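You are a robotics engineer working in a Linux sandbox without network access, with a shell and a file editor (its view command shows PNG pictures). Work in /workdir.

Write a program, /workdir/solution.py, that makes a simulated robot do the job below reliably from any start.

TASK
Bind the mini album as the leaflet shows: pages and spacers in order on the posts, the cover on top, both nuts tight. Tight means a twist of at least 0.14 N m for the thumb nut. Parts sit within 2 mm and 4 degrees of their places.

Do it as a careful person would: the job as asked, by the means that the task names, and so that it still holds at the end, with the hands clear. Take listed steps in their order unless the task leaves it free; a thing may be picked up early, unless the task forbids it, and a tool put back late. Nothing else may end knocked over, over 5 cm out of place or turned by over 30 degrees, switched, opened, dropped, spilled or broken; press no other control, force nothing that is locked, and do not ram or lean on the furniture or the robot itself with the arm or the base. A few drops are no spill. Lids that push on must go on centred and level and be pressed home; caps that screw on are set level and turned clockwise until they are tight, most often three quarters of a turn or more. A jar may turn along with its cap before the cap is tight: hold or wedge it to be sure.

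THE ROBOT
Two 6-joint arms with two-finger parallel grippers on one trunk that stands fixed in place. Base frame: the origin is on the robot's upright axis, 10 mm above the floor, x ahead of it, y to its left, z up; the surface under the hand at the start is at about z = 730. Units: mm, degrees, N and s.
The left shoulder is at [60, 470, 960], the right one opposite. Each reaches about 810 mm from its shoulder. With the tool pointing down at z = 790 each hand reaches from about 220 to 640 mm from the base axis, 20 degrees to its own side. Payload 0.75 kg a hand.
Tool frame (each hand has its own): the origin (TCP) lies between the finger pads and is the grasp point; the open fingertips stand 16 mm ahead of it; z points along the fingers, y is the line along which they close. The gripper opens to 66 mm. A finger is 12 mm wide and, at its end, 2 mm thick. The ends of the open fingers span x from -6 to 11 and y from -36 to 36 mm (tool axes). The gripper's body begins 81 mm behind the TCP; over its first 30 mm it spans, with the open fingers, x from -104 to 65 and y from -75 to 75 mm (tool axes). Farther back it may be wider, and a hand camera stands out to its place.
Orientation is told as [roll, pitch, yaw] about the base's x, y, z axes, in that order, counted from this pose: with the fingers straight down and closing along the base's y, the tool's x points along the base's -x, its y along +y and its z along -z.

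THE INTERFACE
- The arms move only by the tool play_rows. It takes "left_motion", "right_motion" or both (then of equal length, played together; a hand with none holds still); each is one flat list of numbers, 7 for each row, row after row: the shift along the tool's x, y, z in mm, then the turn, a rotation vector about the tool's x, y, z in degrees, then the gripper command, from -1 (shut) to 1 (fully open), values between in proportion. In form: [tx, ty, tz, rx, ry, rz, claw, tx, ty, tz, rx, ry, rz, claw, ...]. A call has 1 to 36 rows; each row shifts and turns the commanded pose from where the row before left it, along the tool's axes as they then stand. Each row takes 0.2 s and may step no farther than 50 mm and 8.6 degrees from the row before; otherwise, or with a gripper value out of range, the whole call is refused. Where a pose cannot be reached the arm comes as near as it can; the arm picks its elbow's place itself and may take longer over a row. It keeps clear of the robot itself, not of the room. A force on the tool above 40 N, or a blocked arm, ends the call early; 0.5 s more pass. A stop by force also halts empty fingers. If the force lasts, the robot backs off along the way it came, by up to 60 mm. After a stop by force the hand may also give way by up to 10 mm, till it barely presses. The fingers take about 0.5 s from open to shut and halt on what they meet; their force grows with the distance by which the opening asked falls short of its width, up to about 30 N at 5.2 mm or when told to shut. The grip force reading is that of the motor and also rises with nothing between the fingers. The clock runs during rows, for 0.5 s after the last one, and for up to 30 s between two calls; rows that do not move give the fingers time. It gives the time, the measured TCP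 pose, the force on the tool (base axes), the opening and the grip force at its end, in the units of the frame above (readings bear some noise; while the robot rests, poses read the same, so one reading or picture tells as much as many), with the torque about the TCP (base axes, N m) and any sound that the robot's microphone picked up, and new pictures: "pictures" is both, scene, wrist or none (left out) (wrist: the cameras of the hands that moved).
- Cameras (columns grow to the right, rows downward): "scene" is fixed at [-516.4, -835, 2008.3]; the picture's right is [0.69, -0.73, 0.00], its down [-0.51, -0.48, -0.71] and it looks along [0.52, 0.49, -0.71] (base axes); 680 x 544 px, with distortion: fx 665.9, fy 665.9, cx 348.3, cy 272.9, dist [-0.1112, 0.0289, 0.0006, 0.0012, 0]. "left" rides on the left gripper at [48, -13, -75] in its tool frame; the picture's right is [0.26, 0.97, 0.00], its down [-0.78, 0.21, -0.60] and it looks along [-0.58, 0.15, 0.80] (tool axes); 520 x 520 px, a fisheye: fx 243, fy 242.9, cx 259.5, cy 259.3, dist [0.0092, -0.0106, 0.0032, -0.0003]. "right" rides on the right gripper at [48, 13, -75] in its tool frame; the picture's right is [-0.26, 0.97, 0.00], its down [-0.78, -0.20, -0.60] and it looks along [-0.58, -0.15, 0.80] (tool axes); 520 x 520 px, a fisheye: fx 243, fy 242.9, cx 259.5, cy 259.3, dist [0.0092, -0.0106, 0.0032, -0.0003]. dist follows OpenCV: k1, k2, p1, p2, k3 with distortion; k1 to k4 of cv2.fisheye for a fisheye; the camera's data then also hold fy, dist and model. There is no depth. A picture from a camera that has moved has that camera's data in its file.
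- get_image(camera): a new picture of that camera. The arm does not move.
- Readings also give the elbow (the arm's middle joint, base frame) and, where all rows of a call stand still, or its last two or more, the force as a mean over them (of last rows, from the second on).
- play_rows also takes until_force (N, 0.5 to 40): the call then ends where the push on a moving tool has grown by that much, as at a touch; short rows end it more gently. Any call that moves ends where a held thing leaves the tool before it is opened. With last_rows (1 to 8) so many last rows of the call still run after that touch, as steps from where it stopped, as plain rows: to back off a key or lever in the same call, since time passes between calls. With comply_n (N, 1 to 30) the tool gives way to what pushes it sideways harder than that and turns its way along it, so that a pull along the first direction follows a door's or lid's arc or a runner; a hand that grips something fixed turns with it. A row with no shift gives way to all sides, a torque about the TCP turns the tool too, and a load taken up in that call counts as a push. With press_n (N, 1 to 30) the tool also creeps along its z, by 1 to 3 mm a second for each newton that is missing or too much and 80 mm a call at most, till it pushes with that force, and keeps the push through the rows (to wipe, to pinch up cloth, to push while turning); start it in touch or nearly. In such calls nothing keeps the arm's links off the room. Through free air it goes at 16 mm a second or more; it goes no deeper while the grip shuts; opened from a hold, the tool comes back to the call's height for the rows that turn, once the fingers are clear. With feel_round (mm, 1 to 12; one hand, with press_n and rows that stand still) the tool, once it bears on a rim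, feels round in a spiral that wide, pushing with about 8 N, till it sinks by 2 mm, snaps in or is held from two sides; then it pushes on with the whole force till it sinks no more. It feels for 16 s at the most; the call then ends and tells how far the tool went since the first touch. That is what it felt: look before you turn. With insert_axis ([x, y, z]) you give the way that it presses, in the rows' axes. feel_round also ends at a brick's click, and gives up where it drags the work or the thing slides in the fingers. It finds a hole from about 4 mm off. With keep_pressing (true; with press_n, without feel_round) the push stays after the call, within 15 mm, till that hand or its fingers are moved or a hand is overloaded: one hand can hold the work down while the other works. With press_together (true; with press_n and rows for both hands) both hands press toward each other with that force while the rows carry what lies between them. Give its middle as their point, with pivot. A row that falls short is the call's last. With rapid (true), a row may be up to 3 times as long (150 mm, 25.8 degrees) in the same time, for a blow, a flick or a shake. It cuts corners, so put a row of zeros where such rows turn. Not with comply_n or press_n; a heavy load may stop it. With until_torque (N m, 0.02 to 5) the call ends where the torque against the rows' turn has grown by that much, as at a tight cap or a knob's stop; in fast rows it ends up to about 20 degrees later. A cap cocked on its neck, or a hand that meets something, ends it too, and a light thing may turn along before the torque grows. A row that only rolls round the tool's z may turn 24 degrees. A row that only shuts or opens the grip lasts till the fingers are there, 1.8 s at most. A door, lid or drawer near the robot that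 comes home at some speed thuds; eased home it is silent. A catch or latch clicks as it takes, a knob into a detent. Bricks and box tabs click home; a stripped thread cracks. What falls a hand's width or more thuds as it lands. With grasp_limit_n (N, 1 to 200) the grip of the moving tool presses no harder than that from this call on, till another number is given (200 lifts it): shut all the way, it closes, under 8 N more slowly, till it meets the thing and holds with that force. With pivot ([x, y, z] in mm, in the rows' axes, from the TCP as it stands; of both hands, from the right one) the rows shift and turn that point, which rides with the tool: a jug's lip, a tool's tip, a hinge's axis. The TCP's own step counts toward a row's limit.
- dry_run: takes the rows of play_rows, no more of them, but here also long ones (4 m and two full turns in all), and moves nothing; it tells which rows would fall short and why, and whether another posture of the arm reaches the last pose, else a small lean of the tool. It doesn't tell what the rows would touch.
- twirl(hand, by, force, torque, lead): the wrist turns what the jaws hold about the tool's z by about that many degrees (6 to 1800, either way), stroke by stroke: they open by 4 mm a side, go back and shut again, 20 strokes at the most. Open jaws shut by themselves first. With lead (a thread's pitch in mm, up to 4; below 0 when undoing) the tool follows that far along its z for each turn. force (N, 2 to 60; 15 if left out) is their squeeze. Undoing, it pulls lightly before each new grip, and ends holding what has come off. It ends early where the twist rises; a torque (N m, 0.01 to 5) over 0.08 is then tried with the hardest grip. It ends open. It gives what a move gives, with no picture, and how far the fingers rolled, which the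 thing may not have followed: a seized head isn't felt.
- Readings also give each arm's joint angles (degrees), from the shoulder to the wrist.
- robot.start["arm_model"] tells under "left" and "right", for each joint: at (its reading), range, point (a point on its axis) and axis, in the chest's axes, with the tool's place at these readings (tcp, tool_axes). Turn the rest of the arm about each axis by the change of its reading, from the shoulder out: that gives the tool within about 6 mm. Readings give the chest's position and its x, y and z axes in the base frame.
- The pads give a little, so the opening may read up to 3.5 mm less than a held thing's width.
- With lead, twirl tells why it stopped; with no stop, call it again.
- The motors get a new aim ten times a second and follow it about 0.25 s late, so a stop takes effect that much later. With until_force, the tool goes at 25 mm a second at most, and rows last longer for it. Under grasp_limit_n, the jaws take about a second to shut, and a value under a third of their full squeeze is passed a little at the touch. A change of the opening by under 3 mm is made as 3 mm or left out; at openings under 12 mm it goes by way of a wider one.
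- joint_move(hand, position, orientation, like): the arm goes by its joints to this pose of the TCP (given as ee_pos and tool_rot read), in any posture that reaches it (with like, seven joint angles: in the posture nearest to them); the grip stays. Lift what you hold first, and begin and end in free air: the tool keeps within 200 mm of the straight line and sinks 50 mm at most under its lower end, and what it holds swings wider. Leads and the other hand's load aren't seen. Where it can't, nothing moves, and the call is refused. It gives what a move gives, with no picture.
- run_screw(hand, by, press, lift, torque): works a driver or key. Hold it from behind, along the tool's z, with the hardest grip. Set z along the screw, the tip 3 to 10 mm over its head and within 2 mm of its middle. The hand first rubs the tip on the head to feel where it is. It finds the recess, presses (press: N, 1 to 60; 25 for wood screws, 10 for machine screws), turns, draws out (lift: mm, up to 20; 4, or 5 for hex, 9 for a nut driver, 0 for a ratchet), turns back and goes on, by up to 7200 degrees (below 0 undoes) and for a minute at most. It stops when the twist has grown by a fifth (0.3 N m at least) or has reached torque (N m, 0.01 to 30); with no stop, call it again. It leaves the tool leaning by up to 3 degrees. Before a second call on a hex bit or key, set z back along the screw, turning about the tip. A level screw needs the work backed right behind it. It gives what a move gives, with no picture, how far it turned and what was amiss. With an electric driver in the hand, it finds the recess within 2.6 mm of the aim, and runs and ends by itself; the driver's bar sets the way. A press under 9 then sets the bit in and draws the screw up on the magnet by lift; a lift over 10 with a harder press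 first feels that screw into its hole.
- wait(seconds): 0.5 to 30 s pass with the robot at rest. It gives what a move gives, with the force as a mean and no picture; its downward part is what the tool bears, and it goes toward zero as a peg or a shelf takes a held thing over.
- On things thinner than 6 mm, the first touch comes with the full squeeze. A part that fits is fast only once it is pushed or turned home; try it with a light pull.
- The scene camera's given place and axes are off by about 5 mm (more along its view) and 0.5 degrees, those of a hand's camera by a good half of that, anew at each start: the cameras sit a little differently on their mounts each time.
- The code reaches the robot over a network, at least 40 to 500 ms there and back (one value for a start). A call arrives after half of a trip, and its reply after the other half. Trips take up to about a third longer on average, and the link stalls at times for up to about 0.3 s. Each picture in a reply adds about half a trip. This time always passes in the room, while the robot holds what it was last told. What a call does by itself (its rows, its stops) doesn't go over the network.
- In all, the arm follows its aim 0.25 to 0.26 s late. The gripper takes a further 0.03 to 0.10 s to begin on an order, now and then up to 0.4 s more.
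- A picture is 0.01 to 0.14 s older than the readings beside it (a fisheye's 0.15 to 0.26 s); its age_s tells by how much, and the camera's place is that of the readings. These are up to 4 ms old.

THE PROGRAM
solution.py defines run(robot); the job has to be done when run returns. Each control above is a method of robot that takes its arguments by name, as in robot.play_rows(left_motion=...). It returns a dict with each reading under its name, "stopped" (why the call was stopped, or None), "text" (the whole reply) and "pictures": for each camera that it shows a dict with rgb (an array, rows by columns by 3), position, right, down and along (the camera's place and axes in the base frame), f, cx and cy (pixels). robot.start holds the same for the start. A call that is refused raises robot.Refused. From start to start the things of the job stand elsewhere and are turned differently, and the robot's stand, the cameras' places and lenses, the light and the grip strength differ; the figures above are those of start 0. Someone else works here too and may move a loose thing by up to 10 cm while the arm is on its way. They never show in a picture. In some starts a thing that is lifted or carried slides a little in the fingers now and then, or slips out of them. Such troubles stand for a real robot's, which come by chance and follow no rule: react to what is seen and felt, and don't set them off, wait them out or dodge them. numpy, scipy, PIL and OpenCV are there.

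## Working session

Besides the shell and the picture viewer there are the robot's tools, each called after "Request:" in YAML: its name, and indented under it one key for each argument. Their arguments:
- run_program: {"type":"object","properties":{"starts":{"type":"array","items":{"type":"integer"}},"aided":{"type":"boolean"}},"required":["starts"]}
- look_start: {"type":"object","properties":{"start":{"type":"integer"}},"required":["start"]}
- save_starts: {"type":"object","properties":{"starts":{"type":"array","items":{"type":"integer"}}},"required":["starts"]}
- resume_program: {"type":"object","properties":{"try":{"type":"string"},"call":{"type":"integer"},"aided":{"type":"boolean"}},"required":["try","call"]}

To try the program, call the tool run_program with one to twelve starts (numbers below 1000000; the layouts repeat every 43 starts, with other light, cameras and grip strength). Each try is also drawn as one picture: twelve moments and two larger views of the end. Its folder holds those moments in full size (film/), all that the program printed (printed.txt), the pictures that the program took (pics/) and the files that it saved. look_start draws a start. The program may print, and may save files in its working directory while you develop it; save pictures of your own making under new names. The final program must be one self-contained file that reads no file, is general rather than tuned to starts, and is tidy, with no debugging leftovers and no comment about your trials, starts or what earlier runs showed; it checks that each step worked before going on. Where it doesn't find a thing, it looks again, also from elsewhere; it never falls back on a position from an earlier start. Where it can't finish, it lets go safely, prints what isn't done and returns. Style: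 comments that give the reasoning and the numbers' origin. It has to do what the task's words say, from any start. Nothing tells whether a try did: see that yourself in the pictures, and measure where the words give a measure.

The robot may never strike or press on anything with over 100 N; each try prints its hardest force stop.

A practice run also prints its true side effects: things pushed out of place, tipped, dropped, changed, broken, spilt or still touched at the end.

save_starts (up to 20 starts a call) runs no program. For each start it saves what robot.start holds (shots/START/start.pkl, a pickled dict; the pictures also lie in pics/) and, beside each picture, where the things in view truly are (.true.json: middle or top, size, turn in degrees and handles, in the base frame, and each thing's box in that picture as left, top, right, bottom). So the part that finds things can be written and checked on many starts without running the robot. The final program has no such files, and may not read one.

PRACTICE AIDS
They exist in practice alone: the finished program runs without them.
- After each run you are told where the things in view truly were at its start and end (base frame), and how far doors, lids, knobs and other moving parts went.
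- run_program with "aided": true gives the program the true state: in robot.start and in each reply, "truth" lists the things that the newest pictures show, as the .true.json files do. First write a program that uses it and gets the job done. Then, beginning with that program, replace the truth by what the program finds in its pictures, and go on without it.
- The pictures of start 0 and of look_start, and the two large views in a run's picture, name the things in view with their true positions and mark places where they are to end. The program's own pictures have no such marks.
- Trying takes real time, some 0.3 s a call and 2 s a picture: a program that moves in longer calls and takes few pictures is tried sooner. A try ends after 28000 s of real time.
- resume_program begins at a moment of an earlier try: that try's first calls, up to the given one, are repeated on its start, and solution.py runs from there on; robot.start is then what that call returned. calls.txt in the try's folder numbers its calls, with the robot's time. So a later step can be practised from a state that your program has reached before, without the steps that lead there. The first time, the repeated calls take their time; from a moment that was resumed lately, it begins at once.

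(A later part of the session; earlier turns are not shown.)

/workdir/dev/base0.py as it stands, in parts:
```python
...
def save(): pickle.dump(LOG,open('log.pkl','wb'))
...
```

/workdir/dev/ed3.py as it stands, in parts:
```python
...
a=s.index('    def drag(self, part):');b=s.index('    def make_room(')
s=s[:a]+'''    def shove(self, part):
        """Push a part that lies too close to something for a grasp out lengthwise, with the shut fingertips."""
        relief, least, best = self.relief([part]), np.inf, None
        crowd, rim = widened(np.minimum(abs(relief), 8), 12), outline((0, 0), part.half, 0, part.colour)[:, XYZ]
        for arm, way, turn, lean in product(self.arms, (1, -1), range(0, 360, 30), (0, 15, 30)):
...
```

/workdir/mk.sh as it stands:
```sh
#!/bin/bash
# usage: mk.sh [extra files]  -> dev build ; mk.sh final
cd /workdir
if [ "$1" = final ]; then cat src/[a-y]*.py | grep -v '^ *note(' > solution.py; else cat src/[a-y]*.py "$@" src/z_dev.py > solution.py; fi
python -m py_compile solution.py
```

Request:
run_program:
  starts: [99]
  aided: true

```text
start 99: the program ran to its end; ended at 674 s after 298 calls; force stops 0; side effects: none; picture: runs/070_start99/film.png
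truly, at the start (base frame, mm): album back cover middle [513.0, -50.0, 772.0], turned -82.0 degrees; album page middle [587.0, -247.0, 760.0], turned -82.0 degrees; spacer strip middle [367.0, 137.0, 758.0], turned -82.0 degrees; album page middle [442.0, 147.0, 760.0], turned -82.0 degrees; spacer strip middle [422.0, -269.0, 758.0], turned -82.0 degrees; album page middle [532.0, 160.0, 758.0], turned -82.0 degrees; album front cover middle [501.0, -258.0, 758.0], turned -82.0 degrees; thumb nut middle [324.0, -147.0, 755.0], turned 135.0 degrees; thumb nut middle [669.0, -148.0, 746.0], turned 143.0 degrees; album project board middle [454.0, -58.0, 748.0], turned -82.0 degrees
truly, at the end (base frame, mm): album back cover middle [319.0, -10.0, 764.0], turned -89.0 degrees; album page middle [315.0, -10.0, 755.0], turned -89.0 degrees; spacer strip middle [337.0, -9.0, 762.0], turned -89.0 degrees; album page middle [315.0, -10.0, 761.0], turned -89.0 degrees; spacer strip middle [337.0, -10.0, 756.0], turned -89.0 degrees; album page middle [315.0, -10.0, 765.0], turned -89.0 degrees; album front cover middle [319.0, -10.0, 768.0], turned -89.0 degrees; thumb nut middle [338.0, -64.0, 776.0], turned 164.0 degrees; thumb nut middle [335.0, 45.0, 776.0], turned 25.0 degrees; battery light bar middle [620.0, -624.0, 757.0], turned -82.0 degrees; tree layer middle [666.0, -618.0, 799.0], turned -82.0 degrees; album project board middle [454.0, -58.0, 748.0], turned -82.0 degrees; scalloped mount middle [714.0, -611.0, 799.0], turned -82.0 degrees
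The album is bound and both nuts are tight.
```

```bash
cd /workdir && ./mk.sh final && cmp solution.py dev/final_b.txt && python3 -c "
from PIL import Image, ImageDraw
ns=[200,202,203,215,229,243,255,264,276,281,283,286,287,289,291,293,306,319,327,333]
import glob
im=Image.new('RGB',(5*390,4*390))
for i,n in enumerate(ns):
    f=glob.glob('runs/069_start99/pics/%03d_*.png'%n)[0]
    p=Image.open(f).convert('RGB').resize((390,390)); ImageDraw.Draw(p).text((4,4),f.split('/')[-1],fill='yellow')
    im.paste(p,(390*(i%5),390*(i//5)))
im.save('dev/a.png')"; cat dev/js.py; cat dev/show.py; cat runs/069_start99/pics/143_left.json; grep -n "^\[c1[01][0-9] " runs/070_start99/notes.txt | cut -c1-200 | head -70
```

```text
from show import *
import lib
lib.note=lambda *a,keep=None:keep and keep[0].__dict__.update(trace=keep[1],found=keep[2])
def job_at(run,call):
    L=load(run);S=L['snaps'];k=max(c for c in S if c<=call)
    class R: start=dict([c for c in L['calls'][:k] if c[0]=='play_rows'][-1][2],pictures={})
    s=Job(R);d=pickle.loads(S[k]);s.nuts=[Nut(np.zeros(3)) for _ in d['things'][7:]];things=s.parts+s.nuts
    for t,x in zip(things,d['things']): t.__dict__.update(x)
    for a,x in zip(s.arms,d['arms']): a.__dict__.update(x);a.held=None if a.held is None else things[a.held]
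    s.seats={things[k]:v for k,v in d['seats'].items()}
    s.leaflet=s.arms[1].leaflet=s.arms[0].leaflet
    return s
from lib import *
import functools
@functools.lru_cache
def load(run): return pickle.load(open(glob.glob(f'/workdir/runs/{run}')[0]+'/log.pkl','rb'))
def view(d):
    v=View(d['lens'],d['gap'],d['cam']);v.mat=d['mat'];v.placed=d['placed'];return v
if __name__=='__main__':
    ims=[];opt=[a for a in sys.argv[1:] if a[0].isalpha()];k=2 if 'z' in opt else 1
    for a in sys.argv[1:]:
        if a in opt: continue
        if '_' in a: V=load(a)['views'];run=a.split('start')[-1];continue
        i=int(a);d=V[i];im=cv2.resize(d['lens']['rgb'],None,fx=k,fy=k,interpolation=cv2.INTER_CUBIC)
        if 'f' in opt:
            for f in d['fits'][-1:] if 'l' in opt else d['fits']:
                if not f['mat'] or 'm' in opt: dots(im,f['px'][f['found']],(0,255,0),k);dots(im,f['px'][~f['found']],(255,0,0),k)
        im=im[220:660,280:760] if k==2 else im[:440]
        ims.append(label(np.ascontiguousarray(im),f"s{run} v{i%len(V)} c{d['call']} {d['hand']} {'>'.join(d['stack'][-4:-2])}"))
    wr('/workdir/dev/a.png',tile(ims,min(len(ims),3)))
{"position": [322.6, 47.8, 867.0], "right": [0.8834, 0.4613, -0.0821], "down": [0.4143, -0.6875, 0.5965], "along": [0.2188, -0.5609, -0.7984], "f": 243.0, "cx": 259.5, "cy": 259.3, "fy": 242.9, "dist": [0.0092, -0.0106, 0.0032, -0.0003], "model": "fisheye", "age_s": 0.236}126:[c100 v40]    down 4 -3.12 3.76
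127:[c101 v40]    down 3 -3.12 3.55
128:[c102 v40]    down 2 -3.12 3.38
129:[c103 v40]    down 1 -3.12 -1.59
130:[c103 v40]   low [ 0.07 -0.21  1.58  0.98  0.33 -0.  ]
131:[c105 v41]   locate second spacer 0.77 0.52 76.95 [-0.16 -2.72  0.06 -0.   -0.    0.04]
132:[c105 v41]   locate second spacer 0.79 0.52 77.94 [ 0.09  0.03  0.66 -0.35  0.38  0.08]
133:[c105 v41]   locate second spacer 0.79 0.52 77.94 [ 0.1   0.02  0.67 -0.5   0.41  0.08]
134:[c105 v41]   find second spacer 0.80 0.52 78.93 [ -66.6  -110.43   12.8    -2.52    0.58   -1.72]
135:[c105 v41] LAYER second spacer [-0.16 -2.72  0.06  0.   -0.    0.04]
136:[c105 v41] # add_layer
137:[c105 v41]   plan green page 10.72 ('left', array([-202.45,  110.17,    5.5 ,    0.  ,    0.  ,    0.04]), array([ -67.33, -128.35,   38.7 ,    0.  ,    0.  ,   -1.83]))
138:[c106 v42]   locate green page 0.99 0.97 226.98 [ 0.   -0.02  0.04 -0.02 -0.05 -0.09]
139:[c107 v43]   locate green page 0.95 0.88 216.97 [ 0.05 -0.07  0.05 -0.03 -0.03  0.01]
140:[c109 v43]   at [ 0.52  0.56  0.08  0.07 -0.02  0.01]
141:[c110 v44]   held 0.90 0.89 [-0.8   0.62  0.   -0.24 -0.07  0.33]
142:[c111 v44] # thread
143:[c112 v45]   held 0.84 0.80 [ 0.02 -0.   -0.04 -0.28  0.04 -0.02]
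144:[c112 v45]   album 0.97 0.88 [-0.26  0.16 -0.01  0.   -0.   -0.27]
145:[c113 v46]   held 0.81 0.80 [ 0.   -0.01  0.02  0.1  -0.04 -0.  ]
146:[c114 v46]   hover [ 0.46  0.9   2.85  0.2  -0.17  0.  ]
147:[c115 v46]    down 4 -0.39 -0.38
148:[c116 v47]   held 0.83 0.78 [ 0.04  0.01 -0.03  0.2   0.03  0.01]
149:[c116 v47]  peck [-5.93 -5.95] [-0.16 -0.64 -6.03  0.29  0.01 -0.18]
150:[c117 v47]    down 4 -1.50 0.51
151:[c118 v47]    down 4 -3.50 -0.52
152:[c118 v47]   low [-0.05 -0.08  4.02  0.32 -0.2   0.  ]
```

View /workdir/dev/a.png

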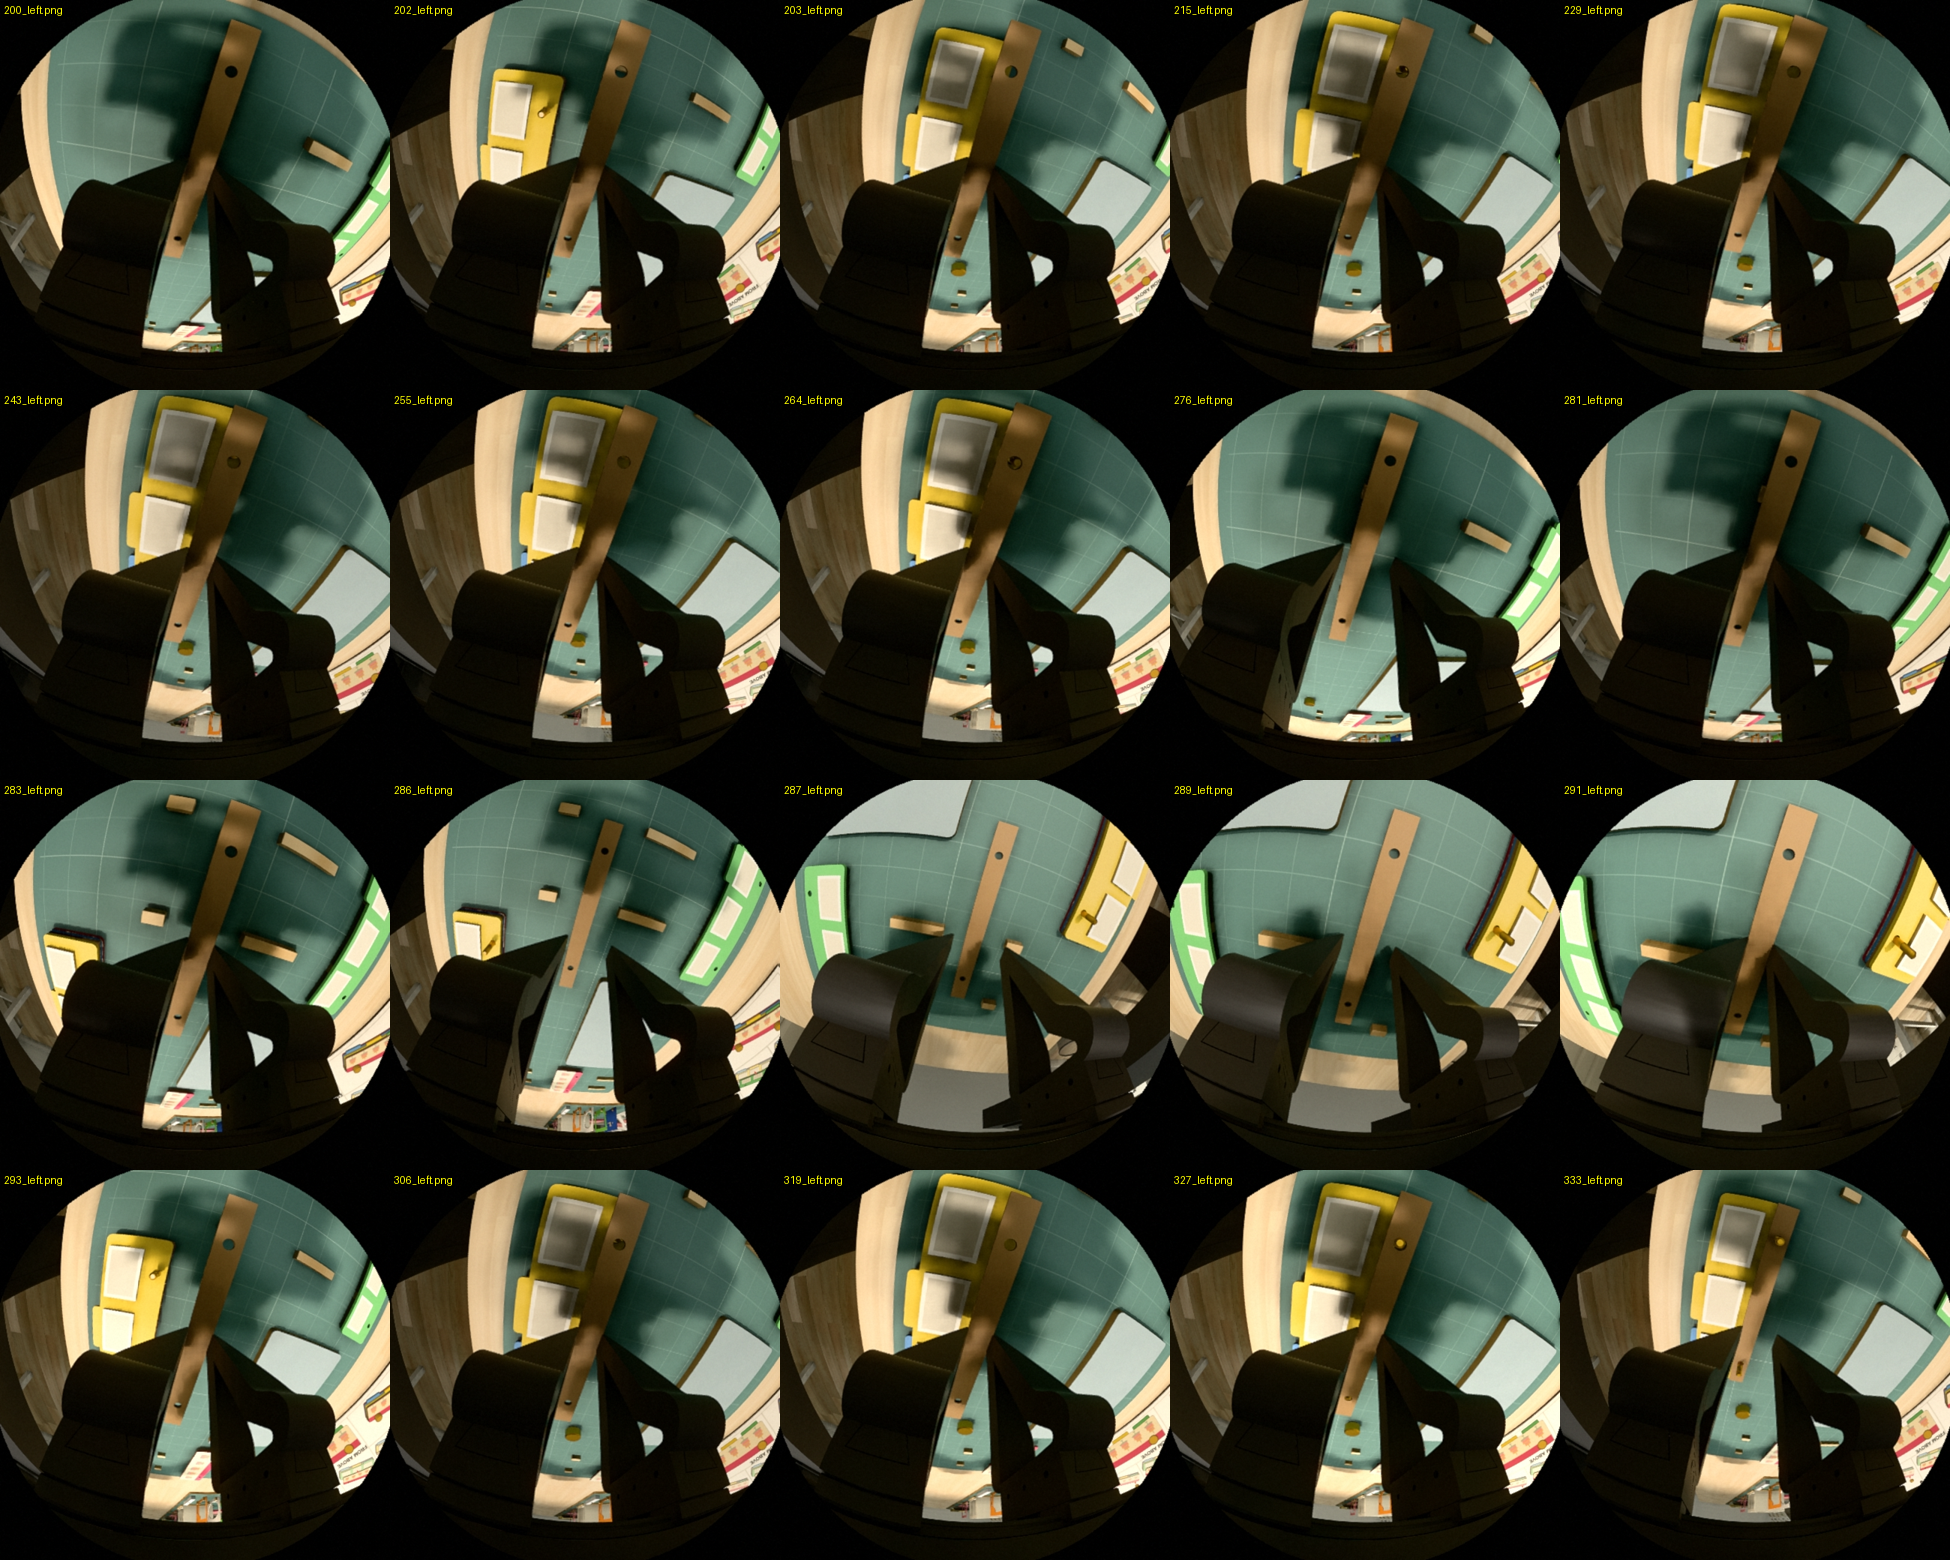

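```bash
cd /workdir && cat dev/lib.py | head -30; awk '/^class View/,/^def fit_posts/' src/c_vision.py | head -300
```

```text
import sys,pickle,glob,time,json,os
exec(''.join(open(f).read() for f in sorted(glob.glob('/workdir/src/[a-y]*.py'))))
np.set_printoptions(suppress=True,precision=2,linewidth=200)
def wr(f,im): cv2.imwrite(f,np.ascontiguousarray(np.clip(im,0,255).astype(np.uint8)[...,::-1]))
def tile(ims,c):
    ims=list(ims)+[ims[0]*0]*(-len(ims)%c);return np.vstack([np.hstack(ims[i:i+c]) for i in range(0,len(ims),c)])
TIPF=pose(0,0,16)@np.diag([-1.,1,-1,1])
MNT=dict(left=from_six([48,-13,-75,-31.09,-23.88,72.46]),right=from_six([48,13,-75,-25.82,-33.42,100.78]))
def readcam(p):
    u,_,v=np.linalg.svd(np.c_[p['right'],p['down'],p['along']]);M=np.eye(4);M[:3,:3]=u@v;M[:3,3]=p['position'];return M
def mkview(r,h): return View(r['pictures'][h],r[h+'_finger_gap'],inv(MNT[h])@TIPF)
def big(v,k=1): return cv2.resize(v.lens['rgb'],None,fx=k,fy=k,interpolation=cv2.INTER_CUBIC)
def dots(im,U,col,k=1,r=.8):
    for u in U: cv2.circle(im,tuple((((u+.5)*k-.5)*16).astype(int).tolist()),int(r*16),col,-1,cv2.LINE_AA,4)
    return im
def drawfit(im,f,k=1):
    if hasattr(f,'trace'): dots(im,f.trace.pixels[f.found],(0,255,0),k);dots(im,f.trace.pixels[~f.found],(255,0,0),k)
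    return im
def label(im,t): cv2.putText(im,t,(4,14),0,.45,(0,0,0),3);cv2.putText(im,t,(4,14),0,.45,(255,255,255),1);return im
def truths(s):
    T={}
    for c in ['scene','left','right']:
        for t in json.load(open(f'/workdir/shots/{s}/pics/000_{c}.true.json'))['things']: T[(t['name'],tuple(t['centre']))]=t
    b=[t for t in T.values() if t['name']=='album project board'][0]
    return pose(*b['centre'][:2],b['foot_top_z'][1]-8)@rot_z(b['yaw']),list(T.values())
class View:
    """A hand camera's picture.  `hand` and `mat` take the tip and mat frames to the camera's."""

    def __init__(self, picture, gap, hand):
        self.lens = picture
        self.rgb = picture["rgb"].astype(np.float32)
        self.soft = cv2.GaussianBlur(self.rgb, (0, 0), 0.7)
        self.gap, self.hand, self.mat = gap, hand, None
        self.clear = np.zeros(self.rgb.shape[:2], np.uint8)       # where the room can be seen
        cv2.circle(self.clear, (int(picture["cx"]), int(picture["cy"])), 256, 1, -1)
        self.clear[430:] = 0
        for sign in (1, -1):
            for body in FINGER_BODY:
                self.hide(apply(hand, (body + [0, gap / 2, 0]) * [1, sign, 1]))

    def hide(self, body):
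        """Mark what lies behind a convex body (its corners in the camera's frame) as not in view."""
        share = np.linspace(0, 1, 7)[:, None, None, None]
        points = self.project(body[:, None] * share + body[None] * (1 - share))
        cv2.fillConvexPoly(self.clear, cv2.convexHull(points.reshape(-1, 2).astype(np.int32)), 0)

    def masked(self, seen, bodies):
        """A copy of the view in which these bodies, given in the frame `seen`, are hidden as well."""
        view = copy(self)
        view.clear = self.clear.copy()
        for body in bodies:
            view.hide(apply(seen, body))
        return view

    def project(self, points):
        lens, k = self.lens, self.lens["dist"]
        r = np.hypot(points[..., 0], points[..., 1]) + 1e-9
        t = np.arctan2(r, points[..., 2])
        t2 = np.minimum(t * t, 2.5)
        d = t * (1 + t2 * (k[0] + t2 * (k[1] + t2 * (k[2] + t2 * k[3])))) / r
        return np.stack([lens["cx"] + lens["f"] * d * points[..., 0],
                         lens["cy"] + lens["fy"] * d * points[..., 1]], -1)

    def shows(self, pixels):
        ij = np.clip(np.rint(pixels).astype(int), 0, len(self.clear) - 1)
        return self.clear[ij[..., 1], ij[..., 0]] > 0


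def sample(image, pixels, mode=cv2.INTER_LINEAR):
    return cv2.remap(image, pixels.astype(np.float32), None, mode, borderMode=cv2.BORDER_REPLICATE)


def log_colour(rgb):
    """Logarithms of a colour with some grey mixed in, which calms its darkest channel."""
    rgb = np.asarray(rgb, np.float32)
    return np.log(rgb + rgb @ np.full((3, 1), 0.1, np.float32) + 4)


def likeness(rgb, colour):
    """0..1: how well pixels match a colour.

    Exposure scales a colour, shade deepens it, gloss makes it paler, and the cameras' casts are
    about 0.05 in these units.  A channel at the top of its range may truly be higher.
    """
    own, third = log_colour(colour), np.full((3, 1), 1 / 3, np.float32)
    d, full = log_colour(rgb) - own, rgb > 243
    d = np.where(full, np.maximum(d, np.where(full, d.max(-1)[..., None], d).min(-1)[..., None]), d)
    light, hue = d @ third, own - own @ third
    more = np.clip(((d * hue) @ third) / ((hue * hue) @ third), -0.3, np.maximum(0.7, -1.3 * light))
    miss = (np.square(d - light - more * hue) @ third) * 3
    return (np.exp(-miss / 0.12 ** 2) * np.clip(np.minimum(light + 1.8, 2.4 - 3 * light) / 0.5, 0, 1))[..., 0]


class Trace:
    """A shape's visible points in a view, and how each moves across its edge with the pose."""

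    def __init__(self, view, seen, shape, pivot, masked=True):
        points = apply(seen, shape[:, XYZ])
        pixels = view.project(points)
        keep = view.shows(pixels) if masked else np.ones(len(shape), bool)
        points, self.pixels, self.shape, self.view = points[keep], pixels[keep], shape[keep], view
        along = view.project(points + 0.1 * self.shape[:, ALONG] @ seen[:3, :3].T) - self.pixels
        self.weight = np.minimum(norm(along, axis=1) * 10, 1)     # far points crowd together
        self.along = unit(along)
        self.normal = np.c_[-self.along[:, 1], self.along[:, 0]]
        shift = np.stack([((view.project(points + 0.1 * seen[:3, k]) - self.pixels)
                           * self.normal).sum(1) * 10 for k in range(3)], 1)
        line = self.shape[:, KIND] == LINE                        # and far lines are too thin to show
        self.weight[line] *= np.minimum(norm(shift[line, :2], axis=1) / 1.2, 1) ** 2
        self.slope = np.c_[shift, np.radians(np.cross(self.shape[:, XYZ] - pivot, shift))]
        self.wall = np.maximum(-shift[:, 2] * self.shape[:, WALL], 0)      # its height in pixels

    def across(self, steps):
        return self.pixels[:, None] + self.normal[:, None] * steps[None, :, None]

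    def profiles(self, reach):
        """Colours across each edge in quarter pixels, from reach + 2 inside to as far outside."""
        steps = np.arange(-reach - 2, reach + 2.01, 0.25)
        rows = [sample(self.view.rgb, self.across(steps) + self.along[:, None] * k, cv2.INTER_CUBIC)
                for k in (-1.5, 0, 1.5)]
        return steps[8:-8], np.maximum(np.mean(rows, 0), 0)


def nudged(seen, step, pivot):
    return seen @ pose(*pivot) @ from_six(step) @ pose(*-pivot)


def peaks(strength, steps):
    """Each row's highest point: its index, its place between the samples, and its height."""
    k = strength.argmax(1)
    inner = (k > 0) & (k < len(steps) - 1)
    k, i = np.clip(k, 1, len(steps) - 2), np.arange(len(k))
    a, b, c = strength[i, k - 1], strength[i, k], strength[i, k + 1]
    between = np.clip(0.125 * (a - c) / np.minimum(a - 2 * b + c, -1e-6), -0.2, 0.2)
    return k, steps[k] + between, b * inner


def best_shift(score, slope, spread):
    """The pose change that puts most points on high scores (a cross-entropy search)."""
    random, reach = np.random.default_rng(0), score.shape[1] // 2
    mean, cov, rows = np.zeros(6), np.diag(np.square(spread) + 1e-9), np.arange(len(score))
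    for turn in range(9):
        tries = random.multivariate_normal(mean, cov, 1200 if turn < 2 else 300)
        offsets = tries @ slope.T
        blurred = gaussian_filter1d(score, max(0.7, np.median(offsets.std(0)) / 4), 1, mode="constant")
        blurred[:, [0, -1]] = 0
        total = blurred[rows, np.clip(np.rint(offsets).astype(int) + reach, 0, 2 * reach)].sum(1)
        best = tries[np.argsort(-total)[:35]]
        mean, cov = best.mean(0), np.cov(best.T) * 1.3
    return mean


def rough_fit(view, seen, shape, spread, pivot=np.zeros(3), reach=40):
    """Bring a shape to within a pixel or two from as far off as `reach` pixels."""
    trace = Trace(view, seen, shape, pivot)
    if len(trace.pixels) < 12:
        return seen
    rgb = sample(view.soft, trace.across(np.arange(-reach - 2, reach + 3)))
    like, log = likeness(rgb, trace.shape[:, None, RGB]), log_colour(rgb)
    contrast = np.tanh(norm(log[:, 3:-1] - log[:, 1:-3], axis=-1) / 0.3) ** 2
    score = like[:, :-4] * (1 - 0.7 * like[:, 4:] * (trace.shape[:, [KIND]] == VIVID)) * contrast
    grey, line = log.mean(-1), trace.shape[:, KIND] == LINE
    ridge = np.clip((grey[:, 2:-2] - np.maximum(grey[:, :-4], grey[:, 4:])) / 0.04, 0, 1)
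    score[line] = (ridge * like[:, :-4] * like[:, 4:])[line]
    return nudged(seen, best_shift(score * trace.weight[:, None], trace.slope, spread), pivot)


def find_edges(trace, reach):
    """How many pixels outside its expected place each edge point lies, and whether it is there."""
    steps, rgb = trace.profiles(reach)
    grey, line, i = rgb.mean(-1), trace.shape[:, KIND] == LINE, np.arange(len(rgb))
    strength = norm(rgb[:, 11:-5] - rgb[:, 5:-11], axis=-1)
    strength[line] = (grey[:, 8:-8] - (grey[:, 2:-14] + grey[:, 14:-2]) / 2)[line]
    k, offset, height = peaks(gaussian_filter1d(strength, 1, axis=1, mode="nearest"), steps)
    inside, outside = (likeness(rgb[i, j], trace.shape[:, RGB]) > 0.15 for j in (k, k + 16))
    ridge = outside & (height > 1.5) & (abs(grey[i, k] - grey[i, k + 16]) < 2 * height + 2)
    return offset, (inside | (trace.shape[:, KIND] == SHINY)) & np.where(line, ridge, height > 10)


class Fit:
    """A shape's pose in a view to a fraction of a pixel, from a guess that is a few pixels off.

    `spread` is how far the guess is trusted (mm and degrees, about the pivot).
    seen: the pose; count: the edge points found; share: their part of those that should be in
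    view; least: that share for the edges along x or along y, whichever is less.
    """

    def __init__(self, view, seen, shape, spread, pivot=np.zeros(3), reaches=(4, 2.5, 2)):
        self.seen, self.share, self.least, self.count = seen, 0.0, 0.0, 0.0
        trust, total = np.diag(1 / (np.r_[spread, 0.3] ** 2 + 1e-9)), np.zeros(7)
        for reach in reaches:
            trace = Trace(view, self.seen, shape, pivot)
            if len(trace.pixels) < 12:
                return
            offset, there = find_edges(trace, reach)
            # The seventh unknown: bright things look a little larger than they are.
            slope = np.c_[trace.slope, trace.shape[:, KIND] != LINE]
            sure = there * trace.weight * np.where(trace.wall > 0.3, 0.25, 1) / 0.4 ** 2
            step = np.zeros(7)
            for leeway in reach / np.array([2, 3, 4, 4]):
                miss = offset - slope @ step
                foot = np.where(miss > trace.wall / 2, trace.wall, 0)   # a wall's top or its foot
                foot = np.where(trace.wall < 1.5, trace.wall / 3, foot)
                weight = sure / (1 + ((miss - foot) / leeway) ** 2) ** 2
                normal = slope.T @ (slope * weight[:, None]) + trust
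                step = np.linalg.solve(normal, slope.T @ (weight * (offset - foot)) - trust @ total)
            total[:6] += step[:6]
            self.seen = nudged(self.seen, step[:6], pivot)
        miss = offset - slope @ step
        found = there & (miss > -0.7) & (miss < 0.7 + trace.wall)
        note(keep=(self, trace, found))
        self.count = trace.weight @ found
        self.share = self.count / trace.weight.sum()
        ways = trace.weight * trace.shape[:, ALONG][:, :2].T ** 2
        self.least = ((ways @ found + 0.5) / (ways.sum(1) + 1)).min()


def fit_fingers(view, hand):
    """Where the camera sits on the hand, from the black fingers' outline; None if that is unclear."""
    shape = []
    for sign in (1, -1):
        rim = (FINGER_OUTLINE + [0, view.gap / 2, 0]) * [1, sign, 1]
        for a, b, span in zip(rim, rim[1:], ((0.25, 0.93, 16), (0.3, 0.75, 5), (0.08, 0.7, 16))):
            shape += [np.r_[a + s * (b - a), sign * unit(b - a), np.zeros(5)] for s in np.linspace(*span)]
    shape, spread = np.array(shape), np.array([3, 3, 3.5, 0.25, 0.25, 0.25, 0.2])
    total = np.zeros(7)
    for reach in (24, 4, 2, 2):
        trace = Trace(view, hand @ from_six(total[:6]), shape, np.zeros(3), masked=False)
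        steps, rgb = trace.profiles(reach)
        grey = rgb.mean(-1)
        rise = gaussian_filter1d(grey[:, 11:-5] - grey[:, 5:-11], 1, axis=1)
        if reach > 4:
            score = np.clip(rise / 20, 0, 1) * np.clip((75 - grey[:, :-16]) / 30, 0, 1)
            total[:6] = best_shift(score[:, ::4], trace.slope, spread[:6] * [1, 1, 1, 0, 0, 0])
            continue
        k, offset, height = peaks(rise, steps)
        there = (height > 8) & (grey[np.arange(len(k)), k] < 75)
        slope, step = np.c_[trace.slope, np.ones(len(k))], np.zeros(7)
        offset = offset - total[6]
        for leeway in reach / np.array([2, 3, 5, 5]):
            weight = there / (1 + ((offset - slope @ step) / leeway) ** 2) ** 2 / 0.3 ** 2
            step = np.linalg.solve(slope.T @ (slope * weight[:, None]) + np.diag(spread ** -2),
                                   slope.T @ (weight * offset) - total / spread ** 2)
        total += step
    clear = np.mean(there & (abs(offset - slope @ step) < 0.5)) > 0.7
    return total[:6] if clear else None


def flat_view(view, seen, xs, ys, z):
    """The view laid flat onto a level plane: its colours, and where they are in view."""
    x, y = np.meshgrid(xs, ys)
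    pixels = view.project(apply(seen, np.stack([x, y, 0 * x + z], -1)))
    return sample(view.soft, pixels), view.shows(pixels)


def turned(image, angle):
    middle = (np.array(image.shape[1::-1]) - 1) / 2
    return cv2.warpAffine(image, cv2.getRotationMatrix2D(tuple(middle), -angle, 1), image.shape[1::-1])


def best_places(maps, layouts, yaws, count, spacing):
    """Where turned layouts match their maps best: (score, column, row, yaw), `spacing` cells apart."""
    scores = np.array([sum(cv2.filter2D(image.astype(np.float32), -1, turned(layout.astype(np.float32), yaw),
                                        borderType=cv2.BORDER_CONSTANT)
                           for image, layout in zip(maps, layouts)) for yaw in yaws])
    top, places = scores.max(0), []
    for _ in range(count):
        _, score, _, (i, j) = cv2.minMaxLoc(top)
        places.append((score, i, j, yaws[scores[:, j, i].argmax()]))
        cv2.circle(top, (i, j), spacing, -1e9, -1)
    return places


def find_mat(view, base):
    """The mat's fit in a view, with no guess but the table's height (base: base frame to camera)."""
    cell, height = 8.0, 748.0
    xs, ys = np.arange(-100, 1000, cell), np.arange(-700, 700, cell)
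    rgb, shown = flat_view(view, base, xs, ys, height)
    place = np.stack(np.meshgrid(*[np.arange(-47, 48) * cell] * 2), -1)

    def patch(middle, half, margin):
        out = (abs(place - middle) - half).max(-1)
        return (out < 0) * 1.5 - (out < margin) * 0.5

    layout = {"mat": 0.15 * patch((0, 0), MAT_HALF, 40)}
    for part in kit_parts():
        mark = patch(part.slot[:2, 3], part.half, 25)
        layout["mat"][mark > 0] = -0.15
        if part.tab is not None:
            layout[part.colour] = mark
    maps = [likeness(rgb, COLOUR[colour]) * shown for colour in layout]
    bare = MAT_SHAPE[(MAT_SHAPE[:, KIND] != LINE) | (abs(MAT_SHAPE[:, 0]) < 115) | (MAT_SHAPE[:, 1] < -75)]
    fits = []
    for count, shape in ((4, KIT_SHAPE[::2]), (1, MAT_RIMS)):      # with the kit in its slots, or without
        for _, i, j, yaw in best_places(maps[:count], list(layout.values()), range(-150, -29, 6), 2, 5):
            seen = base @ pose(xs[i], ys[j], height) @ rot_z(yaw)
            for spread, reach in (((12, 12, 20, 4, 4, 4), 45), ((6, 6, 8, 1.5, 1.5, 1.5), 20)):
                seen = rough_fit(view, seen, shape, spread, reach=reach)
            seen = Fit(view, seen, shape, (20, 20, 20, 5, 5, 5)).seen
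            fits.append(Fit(view, seen, bare, (5, 5, 5, 1, 1, 1), reaches=(2.5, 2)))
    return max(fits, key=lambda fit: fit.share * fit.count)


def find_leaflet(views):
    """The pose of the leaflet's foot on the table, and how many mm of it were clearly seen.

    Across the foot the colour steps from wood to white, so the blue gains on the other channels.
    """
    xs, ys, steps = np.arange(-440, 440, 2.0), np.arange(MAT_HALF[1] + 8, 350, 2.0), 0
    for view in views:
        rgb, shown = flat_view(view, view.mat, xs, ys, -MAT_THICK)
        shown = cv2.erode(shown.astype(np.uint8), np.ones((5, 5))) * (rgb.max(-1) > 50)
        blue = log_colour(rgb) @ [-0.6, -0.4, 1]
        steps += (np.clip((blue[6:] - blue[:-6]) / 0.12, 0, 1) - 0.35) * shown[6:] * shown[:-6]
    band = np.zeros((101, int(LEAFLET_HALF) + 1))
    band[48:53] = 0.6
    length, i, j, yaw = best_places([steps], [band], np.arange(-22, 22.1, 0.5), 1, 1)[0]
    return pose(xs[i], ys[j + 3] - 4, -MAT_THICK) @ rot_z(yaw), length      # its dark lower edge takes 4 mm


def right_square(view, seen, pivot):
    """The mat's pose, given one that fits its grid.  That may be a square out, which only the rims show."""
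    def merit(step):
        fit = Fit(view, seen @ pose(*step), MAT_RIMS, (0.3, 0.3, 0.3, 0.05, 0.05, 0.05), pivot, (2,))
        return fit.count - 14 * any(step)                        # a fit of under 12 points counts none
```

```bash
cd /workdir && awk '/    def look\(/,/    def locate\(/' src/g_job.py | head -90; awk '/    def set_album/,/    def locate_album/' src/*.py | head -30; awk '/    def dither/,/    def roll/' src/e_arm.py | head -40; awk '/    def settle/,/    def sink/' src/e_arm.py | head -50; sed -n 1,40p src/b_kit.py; sed -n 108,126p runs/070_start99/notes.txt | cut -c1-160
```

```text
    def set_album(self, back):
        """Shift and turn the album to where a pose of its back cover has it, seen from above."""
        back = levelled(back, 0) @ inv(levelled(self.back.pose, 0)) @ self.back.pose
        for thing, seat in self.seats.items():
            thing.pose = back @ seat

    def locate_album(self, view, anywhere=False):
    def dither(self, size):
        """Circle the wrist a few times, by up to `size` degrees (3.8 mm a degree, less its friction)."""
        k = np.arange(1, 15)
        swing = size * np.minimum(0.4 + 0.055 * k, (14 - k) / 2) * np.exp(0.4j * np.pi * k)
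        unturn = -np.cos(np.radians(self.q[4]))                 # the forearm's roll also turns the hand
        self.send([self.asked + [0, 0, 0, s.imag, s.real, unturn * s.imag] for s in swing])

    def roll(self, angle, wait=0, **options):
    def settle(self, goal, near, tries=4, points=((0, 0, 0),), above=1.5):
        """Nudge the hand till its `points` lie within `near` mm of their places, seen from above.

        The joints stick and slip by about a millimetre, so it may take several nudges.  The wrist
        makes most of one toward or from the shoulder, as it slips the least.
        """
        for _ in range(tries):
            miss = apply(goal, points) - apply(self.tip, points)
            if norm(miss[:, :2], axis=1).max() < near and miss[:, 2].mean() > -above:
                return
            shift, turn = miss.mean(0), to_six(goal @ inv(self.tip))[3:]
            shift[:2] = 0.7 * shift[:2] + 0.3 * np.clip(shift[:2] / near, -1, 1)
            shift[2] = min(0, 0.7 * shift[2])
            out = rot_z(self.bearing(goal[:3, 3]))[:3, 0]
            turn = turn * [0.3, 0.3, 1] + np.cross(out, UP) * 0.6 * np.degrees(shift @ out / (HAND + 16))
            step = np.linalg.solve(self.jacobian(self.q), (np.array([shift, turn]) @ self.tip[:3, :3]).ravel())
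            self.send([self.asked + step / 2, self.asked + step])

    def sink(self, depth):


# ---------------------------------------------------------------- the kit
# Sizes and colours are those of the kit's parts as measured in pictures of them.
# Mat frame: origin in the middle of the mat's top, x to the robot's right, y away from it.
# A part's frame: origin in the middle of its underside, x along it, y toward its holes.

COLOUR = dict(mat=(95, 129, 118), pad=(176, 192, 191), table=(222, 189, 149),
              blue=(120, 166, 210), yellow=(235, 201, 88), green=(135, 215, 132),
              brown=(167, 130, 86), cream=(228, 214, 188), red=(215, 84, 110),
              white=(235, 232, 215))
MAT_HALF, MAT_THICK, GRID_STEP = np.array([300.0, 165.0]), 9.0, 25.4
PAD_MIDDLE, PAD_HALF, PAD_TOP = np.array([0.0, 60.0]), np.array([100.0, 55.0]), 8.0
LEAFLET_HALF, LEAFLET_SLOPE = 210.0, 2.0       # an A3 board that stands behind the mat and leans back
LENGTH, THICK = 160.0, 3.0
HOLE_X, HOLE_Y, HOLE_R = 55.0, 18.0, 3.0
POST_R, POST_TOP = 2.15, 30.7
PHOTO_X = (-50.67, 0.0, 50.67)
NUT_R, NUT_WIDTH, NUT_TOP = 10.0, 19.5, 14.0
NUT_PROFILE = ((0.0, 5.8), (3.7, 9.75), (12.5, 9.75), (14.0, 8.8))      # height and radius of its rims

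# A shape is an array of edge points.  Its columns: place, direction (the named colour lies to the
# left of it), that colour, the height of the wall under the edge, and the kind of edge.
XYZ, ALONG, RGB, WALL, KIND = slice(0, 3), slice(3, 6), slice(6, 9), 9, 10
VIVID, PALE, LINE, SHINY = range(4)


def edge(a, b, z, colour, wall=0.0, step=4.0, kind=None):
    a, b = np.array(a, float), np.array(b, float)
    n = max(2, int(norm(b - a) / step) + 1)
    if kind is None:
        kind = PALE if colour in ("cream", "white") else VIVID
    rest = [z, *unit(b - a), 0, *COLOUR[colour], wall, kind]
    return np.c_[np.linspace(a, b, n), np.tile(rest, (n, 1))]


def outline(middle, half, z, colour, wall=0.0, corner=4.0, step=4.0):
    """The four sides of a rectangle, without its corners."""
    (x0, y0), (x1, y1), c = np.subtract(middle, half), np.add(middle, half), corner
    sides = (((x0 + c, y0), (x1 - c, y0)), ((x1, y0 + c), (x1, y1 - c)),
[c85 v34] # add_layer
[c85 v34]   plan second spacer 2.79 ('left', array([-202.22,  -60.16,    5.5 ,    0.  ,    0.  ,    0.04]), array([ -69.06, -103.74,   38.7 ,    0.  ,    0.  , 
[c86 v35]   locate second spacer 0.99 0.97 114.96 [-0.12  0.13  0.01 -0.   -0.01 -0.1 ]
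[c87 v36]   locate second spacer 0.97 0.96 112.92 [-0.04 -0.08  0.06 -0.01 -0.03 -0.06]
[c88 v36]   at [ 0.57  0.4   1.41  0.14 -0.14 -0.08]
[c89 v37]   held 0.91 0.88 [-0.25  1.01 -0.32 -0.39  0.02 -0.06]
[c90 v37] # thread
[c91 v38]   held 0.84 0.82 [-0.01  0.   -0.41 -0.94  0.9   0.12]
[c91 v38]   album 1.00 0.98 [-0.65 -0.2   0.03  0.    0.   -0.13]
[c92 v39]   held 0.81 0.77 [-0.07  0.22 -0.54 -0.26 -0.11  0.02]
[c93 v39]   hover [ 0.77  0.48  3.29  0.2  -0.3   0.24]
[c94 v39]    down 4 -0.01 2.28
[c95 v39]    down 4 -2.01 1.77
[c96 v39]    down 4 -4.01 1.64
[c97 v39]    down 3 -4.01 -6.63
[c98 v40]   held 0.71 0.55 [-0.06 -0.15  0.95  1.16  0.88 -0.15]
[c98 v40]  peck [ -8.9  -10.34] [ 0.68 -2.58 -9.62  0.89  0.75 -0.04]
[c99 v40]    down 4 -1.12 3.86
[c100 v40]    down 4 -3.12 3.76
```

```bash
cd /workdir && grep -n "def look\|def track\|def fit_mat\|def fit_part\|def find_part\|def measure_held\|def follow" src/*.py; awk '/    def look\(/,/    def locate\(/' src/f_bench.py | head -110; awk '/^def fit_part/,/^def fit_posts/' src/c_vision.py | head -90; awk '/^def right_square/,/^def fit_part/' src/c_vision.py | sed -n 8,60p
```

```text
src/c_vision.py:317:def fit_part(view, part, guess, spread):
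src/c_vision.py:345:def find_part(view, part, others, lay):
src/e_arm.py:190:    def look(self, hidden=()):
src/e_arm.py:254:    def follow(self, path, free=True, **options):
src/f_bench.py:98:    def look(self, arm):
src/h_bind.py:150:    def look_under(self, part, view):
    def look(self, arm):
        """A view from where the hand is.  What it holds is measured anew, then masked."""
        held = arm.held
        if held:
            if arm.gap < arm.held_gap - 5:
                raise Trouble(f"the {held.name} slipped out of the fingers")
            held.pose = arm.tip @ arm.in_hand
        view = arm.look(corners(self.parts + self.nuts))
        if held:
            arm.in_hand = held_nut(view, arm.in_hand) if held in self.nuts else held_part(view, held, arm.in_hand)
            held.pose = arm.tip @ arm.in_hand
            view = view.masked(view.mat @ held.pose, [body * 1.03 for body in held.bodies])
        return view

    def outlooks(self, near):
        """Views of the mat from one place after another, those beside the point `near` first."""
        places = [(arm, pose(-x * arm.side, y, z)) for x, y, z in OUTLOOKS for arm in self.arms]
        for arm, place in sorted(places, key=lambda p: norm(p[1][:2, 3] + [30 * p[0].side, 0] - near[:2])):
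            tips = [place @ rot_z(arm.bearing(place[:3, 3]) - 15 * arm.side) @ rot_y(-lean) for lean in (10, 30)]
            yield from self.view_from(arm, tips)

    def view_from(self, arm, tips):
        """A list with the view from the first of these poses that the hand can take, or an empty one."""
        relief = self.relief()
        for tip in tips:
            room = min(arm.room(tip), arm.room(raised(tip, lift_for(tip))))
            if room > 0 and headroom(relief, tip, 66) > 15 and shuns_deck(arm, tip, 66):
                arm.other.park()
                arm.grip(66, 0)
                arm.travel(tip, picture=True)
                view = self.look(arm)
                return [view] if view.placed else []
        return []

    def close_views(self, point, distance, turns):
        """Views of a point from several sides, by the nearer arm."""
        arm = min(self.arms, key=lambda a: a.stretch(point))
        for turn in turns:
            yield from self.view_from(arm, [pose(*point) @ rot_z(arm.bearing(point) + share * turn * arm.side)
                                            @ rot_y(-lean) @ pose(0, 0, distance + more + lean / 2)
                                            for more in (0, 20, 40, 70) for share in (1, 0.5)
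                                            for lean in (0, 15, 30, 42, -15)])

    def search_leaflet(self, views):
        """Find where the leaflet stands: the hands must keep off it, and a nut may lie at its foot."""
        views = list(views)
        for view in chain([views.pop()], self.outlooks(np.array([0, 100]))):
            views.append(view)
            foot, length = find_leaflet(views)
            note('leaflet', to_six(foot), length)
            if length > 150:
                self.leaflet[:] = foot
                break

    # ---- loose things

    def locate(self, view, thing):
def fit_part(view, part, guess, spread):
    """A part's fit from a guess of its pose in the camera's frame and how far off that may be."""
    shape = part.shape
    if part.name == "back cover":
        shape = np.vstack([shape, post_outlines(inv(guess)[:3, 3], THICK)])
    leeway = np.maximum(spread, (3, 3, 0.2, 0.1, 0.1, 2))
    fit = Fit(view, guess, shape, leeway)
    if fit.least < 0.75:
        fit = max(fit, Fit(view, rough_fit(view, guess, part.shape, spread), shape, leeway),
                  key=lambda f: f.count * f.least)
    _, aside, above = inv(fit.seen)[:3, 3]
    if above < max(40, abs(aside) / 4):                          # edge-on, any one line would pass for it
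        fit.share = 0.0
    return fit


def fit_posts(view, guess, foot):


def fit_part(view, part, guess, spread):
```

```bash
cd /workdir && sed -n 150,253p src/e_arm.py; awk '/^def held_part/,/^def [a-gi-z]/' src/*.py | head -40; sed -n 296,316p src/c_vision.py
```

```text
    def read(self, reply):
        """Take in a reply.  The joint angles come in steps of 0.1, so the TCP's pose refines them."""
        self.reply, h = reply, self.hand
        q = np.delete(np.array(reply[h + "_joint angles"], float), 2)
        roll, pitch, yaw = reply[h + "_tool_rot"]
        tip = pose(*reply[h + "_ee_pos"]) @ rot_z(yaw) @ rot_y(pitch) @ rot_x(roll) @ pose(0, 0, -16)
        weight = 1 / np.repeat([0.15, 0.05], 3)
        rows = self.jacobian(q) * weight[:, None]
        q += np.linalg.solve(rows.T @ rows + np.eye(6) / 0.03 ** 2,
                             rows.T @ (to_six(inv(self.chain(q)) @ tip) * weight))
        if self.q is not None:
            turned_by = np.where(abs(q - self.q) > 0.05, q - self.q, 0)
            self.slack = np.clip(self.slack - turned_by, -BACKLASH, BACKLASH)
        self.q, self.gap = q, reply[h + "_finger_gap"]

    def picture(self):
        if self.hand not in self.reply["pictures"]:
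            self.play([], picture=True)
        view = View(self.reply["pictures"][self.hand], self.gap, self.camera)
        self.reply = dict(self.reply, pictures={})
        return view

    def learn(self, tip):
        """Refine the model from a pose of the tip that a picture gave."""
        prior, noise = self.errors.copy(), np.diag(np.repeat([0.5, 0.12], 3) ** 2)
        for first in (True, False, False):
            guess = self.modelled(self.q, self.slack)
            r, p = guess[:3, :3], guess[:3, 3]
            by_mat = -np.block([[r.T, np.radians(r.T @ np.cross(np.eye(3), p).T)], [0 * r, r.T]])
            slope = np.c_[by_mat, self.jacobian(self.q) @ self.bending(self.q, self.slack), np.eye(6)]
            miss = to_six(inv(guess) @ tip)
            if first and miss @ inv(slope @ self.doubt @ slope.T + noise) @ miss > 7 ** 2:
                for arm in (self, self.other):                  # the mat is light: a fingertip has dragged it
                    arm.doubt[[0, 1, 5], [0, 1, 5]] += np.square([8, 8, 1])
            gain = self.doubt @ slope.T @ inv(slope @ self.doubt @ slope.T + noise)
            self.errors = prior + gain @ (miss + slope @ (self.errors - prior))
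        self.doubt -= gain @ slope @ self.doubt
        self.anchor = inv(self.modelled(self.q, self.slack)) @ tip

    def look(self, hidden=()):
        """A picture with the mat found in it.  `hidden`: corners of the things that cover the mat."""
        view = self.picture()
        guess, pivot = self.camera @ inv(self.tip), self.tip[:3, 3]
        bare = view.masked(guess, hidden)
        fit = Fit(bare, guess, MAT_SHAPE, (2, 2, 2, 0.5, 0.5, 0.5), pivot)
        for spread, anew in (((3, 3, 3, 1, 1, 1), 1), ((12, 12, 8, 3, 3, 3), 1), ((12, 12, 1, 0.3, 0.3, 0.3), 0)):
            if fit.least < 0.65:
                seen = rough_fit(bare, guess if anew else fit.seen, MAT_SHAPE, spread, pivot, 4 * spread[0] + 4)
                fit = max(fit, Fit(bare, seen, MAT_SHAPE, spread, pivot), key=lambda f: f.count)
        view.placed = fit.least > 0.45 and fit.count > 50
        if view.placed:
            self.learn(inv(right_square(bare, fit.seen, pivot)) @ self.camera)
        view.mat = self.camera @ inv(self.tip)
        return view

    # ---- moving

    def friction(self, q):
        """Per joint: how far it sags from its aim, and how far it trails it in either direction."""
        load = self.loads(q)[0]
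        return (np.array([0, 0.95 * load - 0.55, 0, 0, 0, 0]),
                np.array([0.15, 0.55 + 0.47 * abs(load), 0.4, 0.2, 0.25, 0.15]))

    def send(self, aims, still=0, picture=False, **options):
        """Play rows that take the motors' aim through these joint angles, then `still` rows of rest."""
        rows, at = [], self.chain(self.asked) @ inv(TIP)
        for aim in aims:
            goal = self.chain(aim) @ inv(TIP)
            whole = to_six(inv(at) @ goal)
            parts = int(max(norm(whole[:3]) / 48, norm(whole[3:]) / 8.4)) + 1
            for left in range(parts, 0, -1):
                step = to_six(inv(at) @ goal) / left
                step = np.r_[step[:3].round(1), step[3:].round(2)]      # as the robot takes them
                at = at @ from_six(step)
                rows.append([*step, self.claw])
            self.asked = np.array(aim)
        self.play(rows + self.rest(still), picture, **options)

    def rest(self, count):
        return [[0.0] * 6 + [self.claw]] * count

    def play(self, rows, picture=False, **options):
        """Play rows.  A picture is a little older than its readings, so a row of rest goes before it."""
        rows, self.parked = rows + self.rest(picture), False
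        for k in range(0, len(rows), 36):
            if picture and k + 36 >= len(rows):
                options["pictures"] = "wrist"
            options[self.hand + "_motion"] = np.ravel(rows[k:k + 36]).tolist()
            self.read(self.robot.play_rows(**options))
            self.other.read(self.reply)
            if self.reply["stopped"]:                           # a stop resets the aims of both hands
                self.other.forget_aim()
            if self.reply["stopped"] or any("out of reach" in key for key in self.reply):
                self.forget_aim()
                why = (self.reply["stopped"] or "out of reach").split(";")[0]
                if "torque grew" not in why:
                    self.failures += [self.tip] * ("left the tool" not in why)
                    raise Trouble(f"the {self.hand} arm was stopped ({why})")

    def forget_aim(self):
        """After the robot has moved by itself its aim is unsure; the next moves will show it."""
        self.asked, self.gain = self.q - self.friction(self.q)[0], 0.7

def held_part(view, part, guess):
    """A held part's pose in the tip frame.  It may have slid along the pads or swung between them."""
    seen = view.hand @ guess
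    if inv(seen)[2, 3] < 50 or Trace(view, seen, part.shape, np.zeros(3)).weight.sum() < 42:
        return guess                                             # it is seen edge-on, or the fingers hide most of it
    for spread in ((1.5, 1, 1.5, 2, 3, 1), (8, 1, 4, 3, 12, 1)):
        fit = fit_part(view, part, seen, spread)
        note('  held', fit.share, fit.least, to_six(inv(seen) @ fit.seen))
        if fit.share > 0.55 and fit.least > 0.4:
            return inv(view.hand) @ fit.seen
        view = view.masked(seen, part.plugs)
    raise Trouble(f"the {part.name} is not seen in the fingers")


# ---------------------------------------------------------------- seeing the nuts

def brassy(rgb, blue=0.4):
    xs, ys, steps = np.arange(-440, 440, 2.0), np.arange(MAT_HALF[1] + 8, 350, 2.0), 0
    for view in views:
        rgb, shown = flat_view(view, view.mat, xs, ys, -MAT_THICK)
        shown = cv2.erode(shown.astype(np.uint8), np.ones((5, 5))) * (rgb.max(-1) > 50)
        blue = log_colour(rgb) @ [-0.6, -0.4, 1]
        steps += (np.clip((blue[6:] - blue[:-6]) / 0.12, 0, 1) - 0.35) * shown[6:] * shown[:-6]
    band = np.zeros((101, int(LEAFLET_HALF) + 1))
    band[48:53] = 0.6
    length, i, j, yaw = best_places([steps], [band], np.arange(-22, 22.1, 0.5), 1, 1)[0]
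    return pose(xs[i], ys[j + 3] - 4, -MAT_THICK) @ rot_z(yaw), length      # its dark lower edge takes 4 mm


def right_square(view, seen, pivot):
    """The mat's pose, given one that fits its grid.  That may be a square out, which only the rims show."""
    def merit(step):
        fit = Fit(view, seen @ pose(*step), MAT_RIMS, (0.3, 0.3, 0.3, 0.05, 0.05, 0.05), pivot, (2,))
        return fit.count - 14 * any(step)                        # a fit of under 12 points counts none

    return seen @ pose(*max(product((0, GRID_STEP, -GRID_STEP), repeat=2), key=merit))
```

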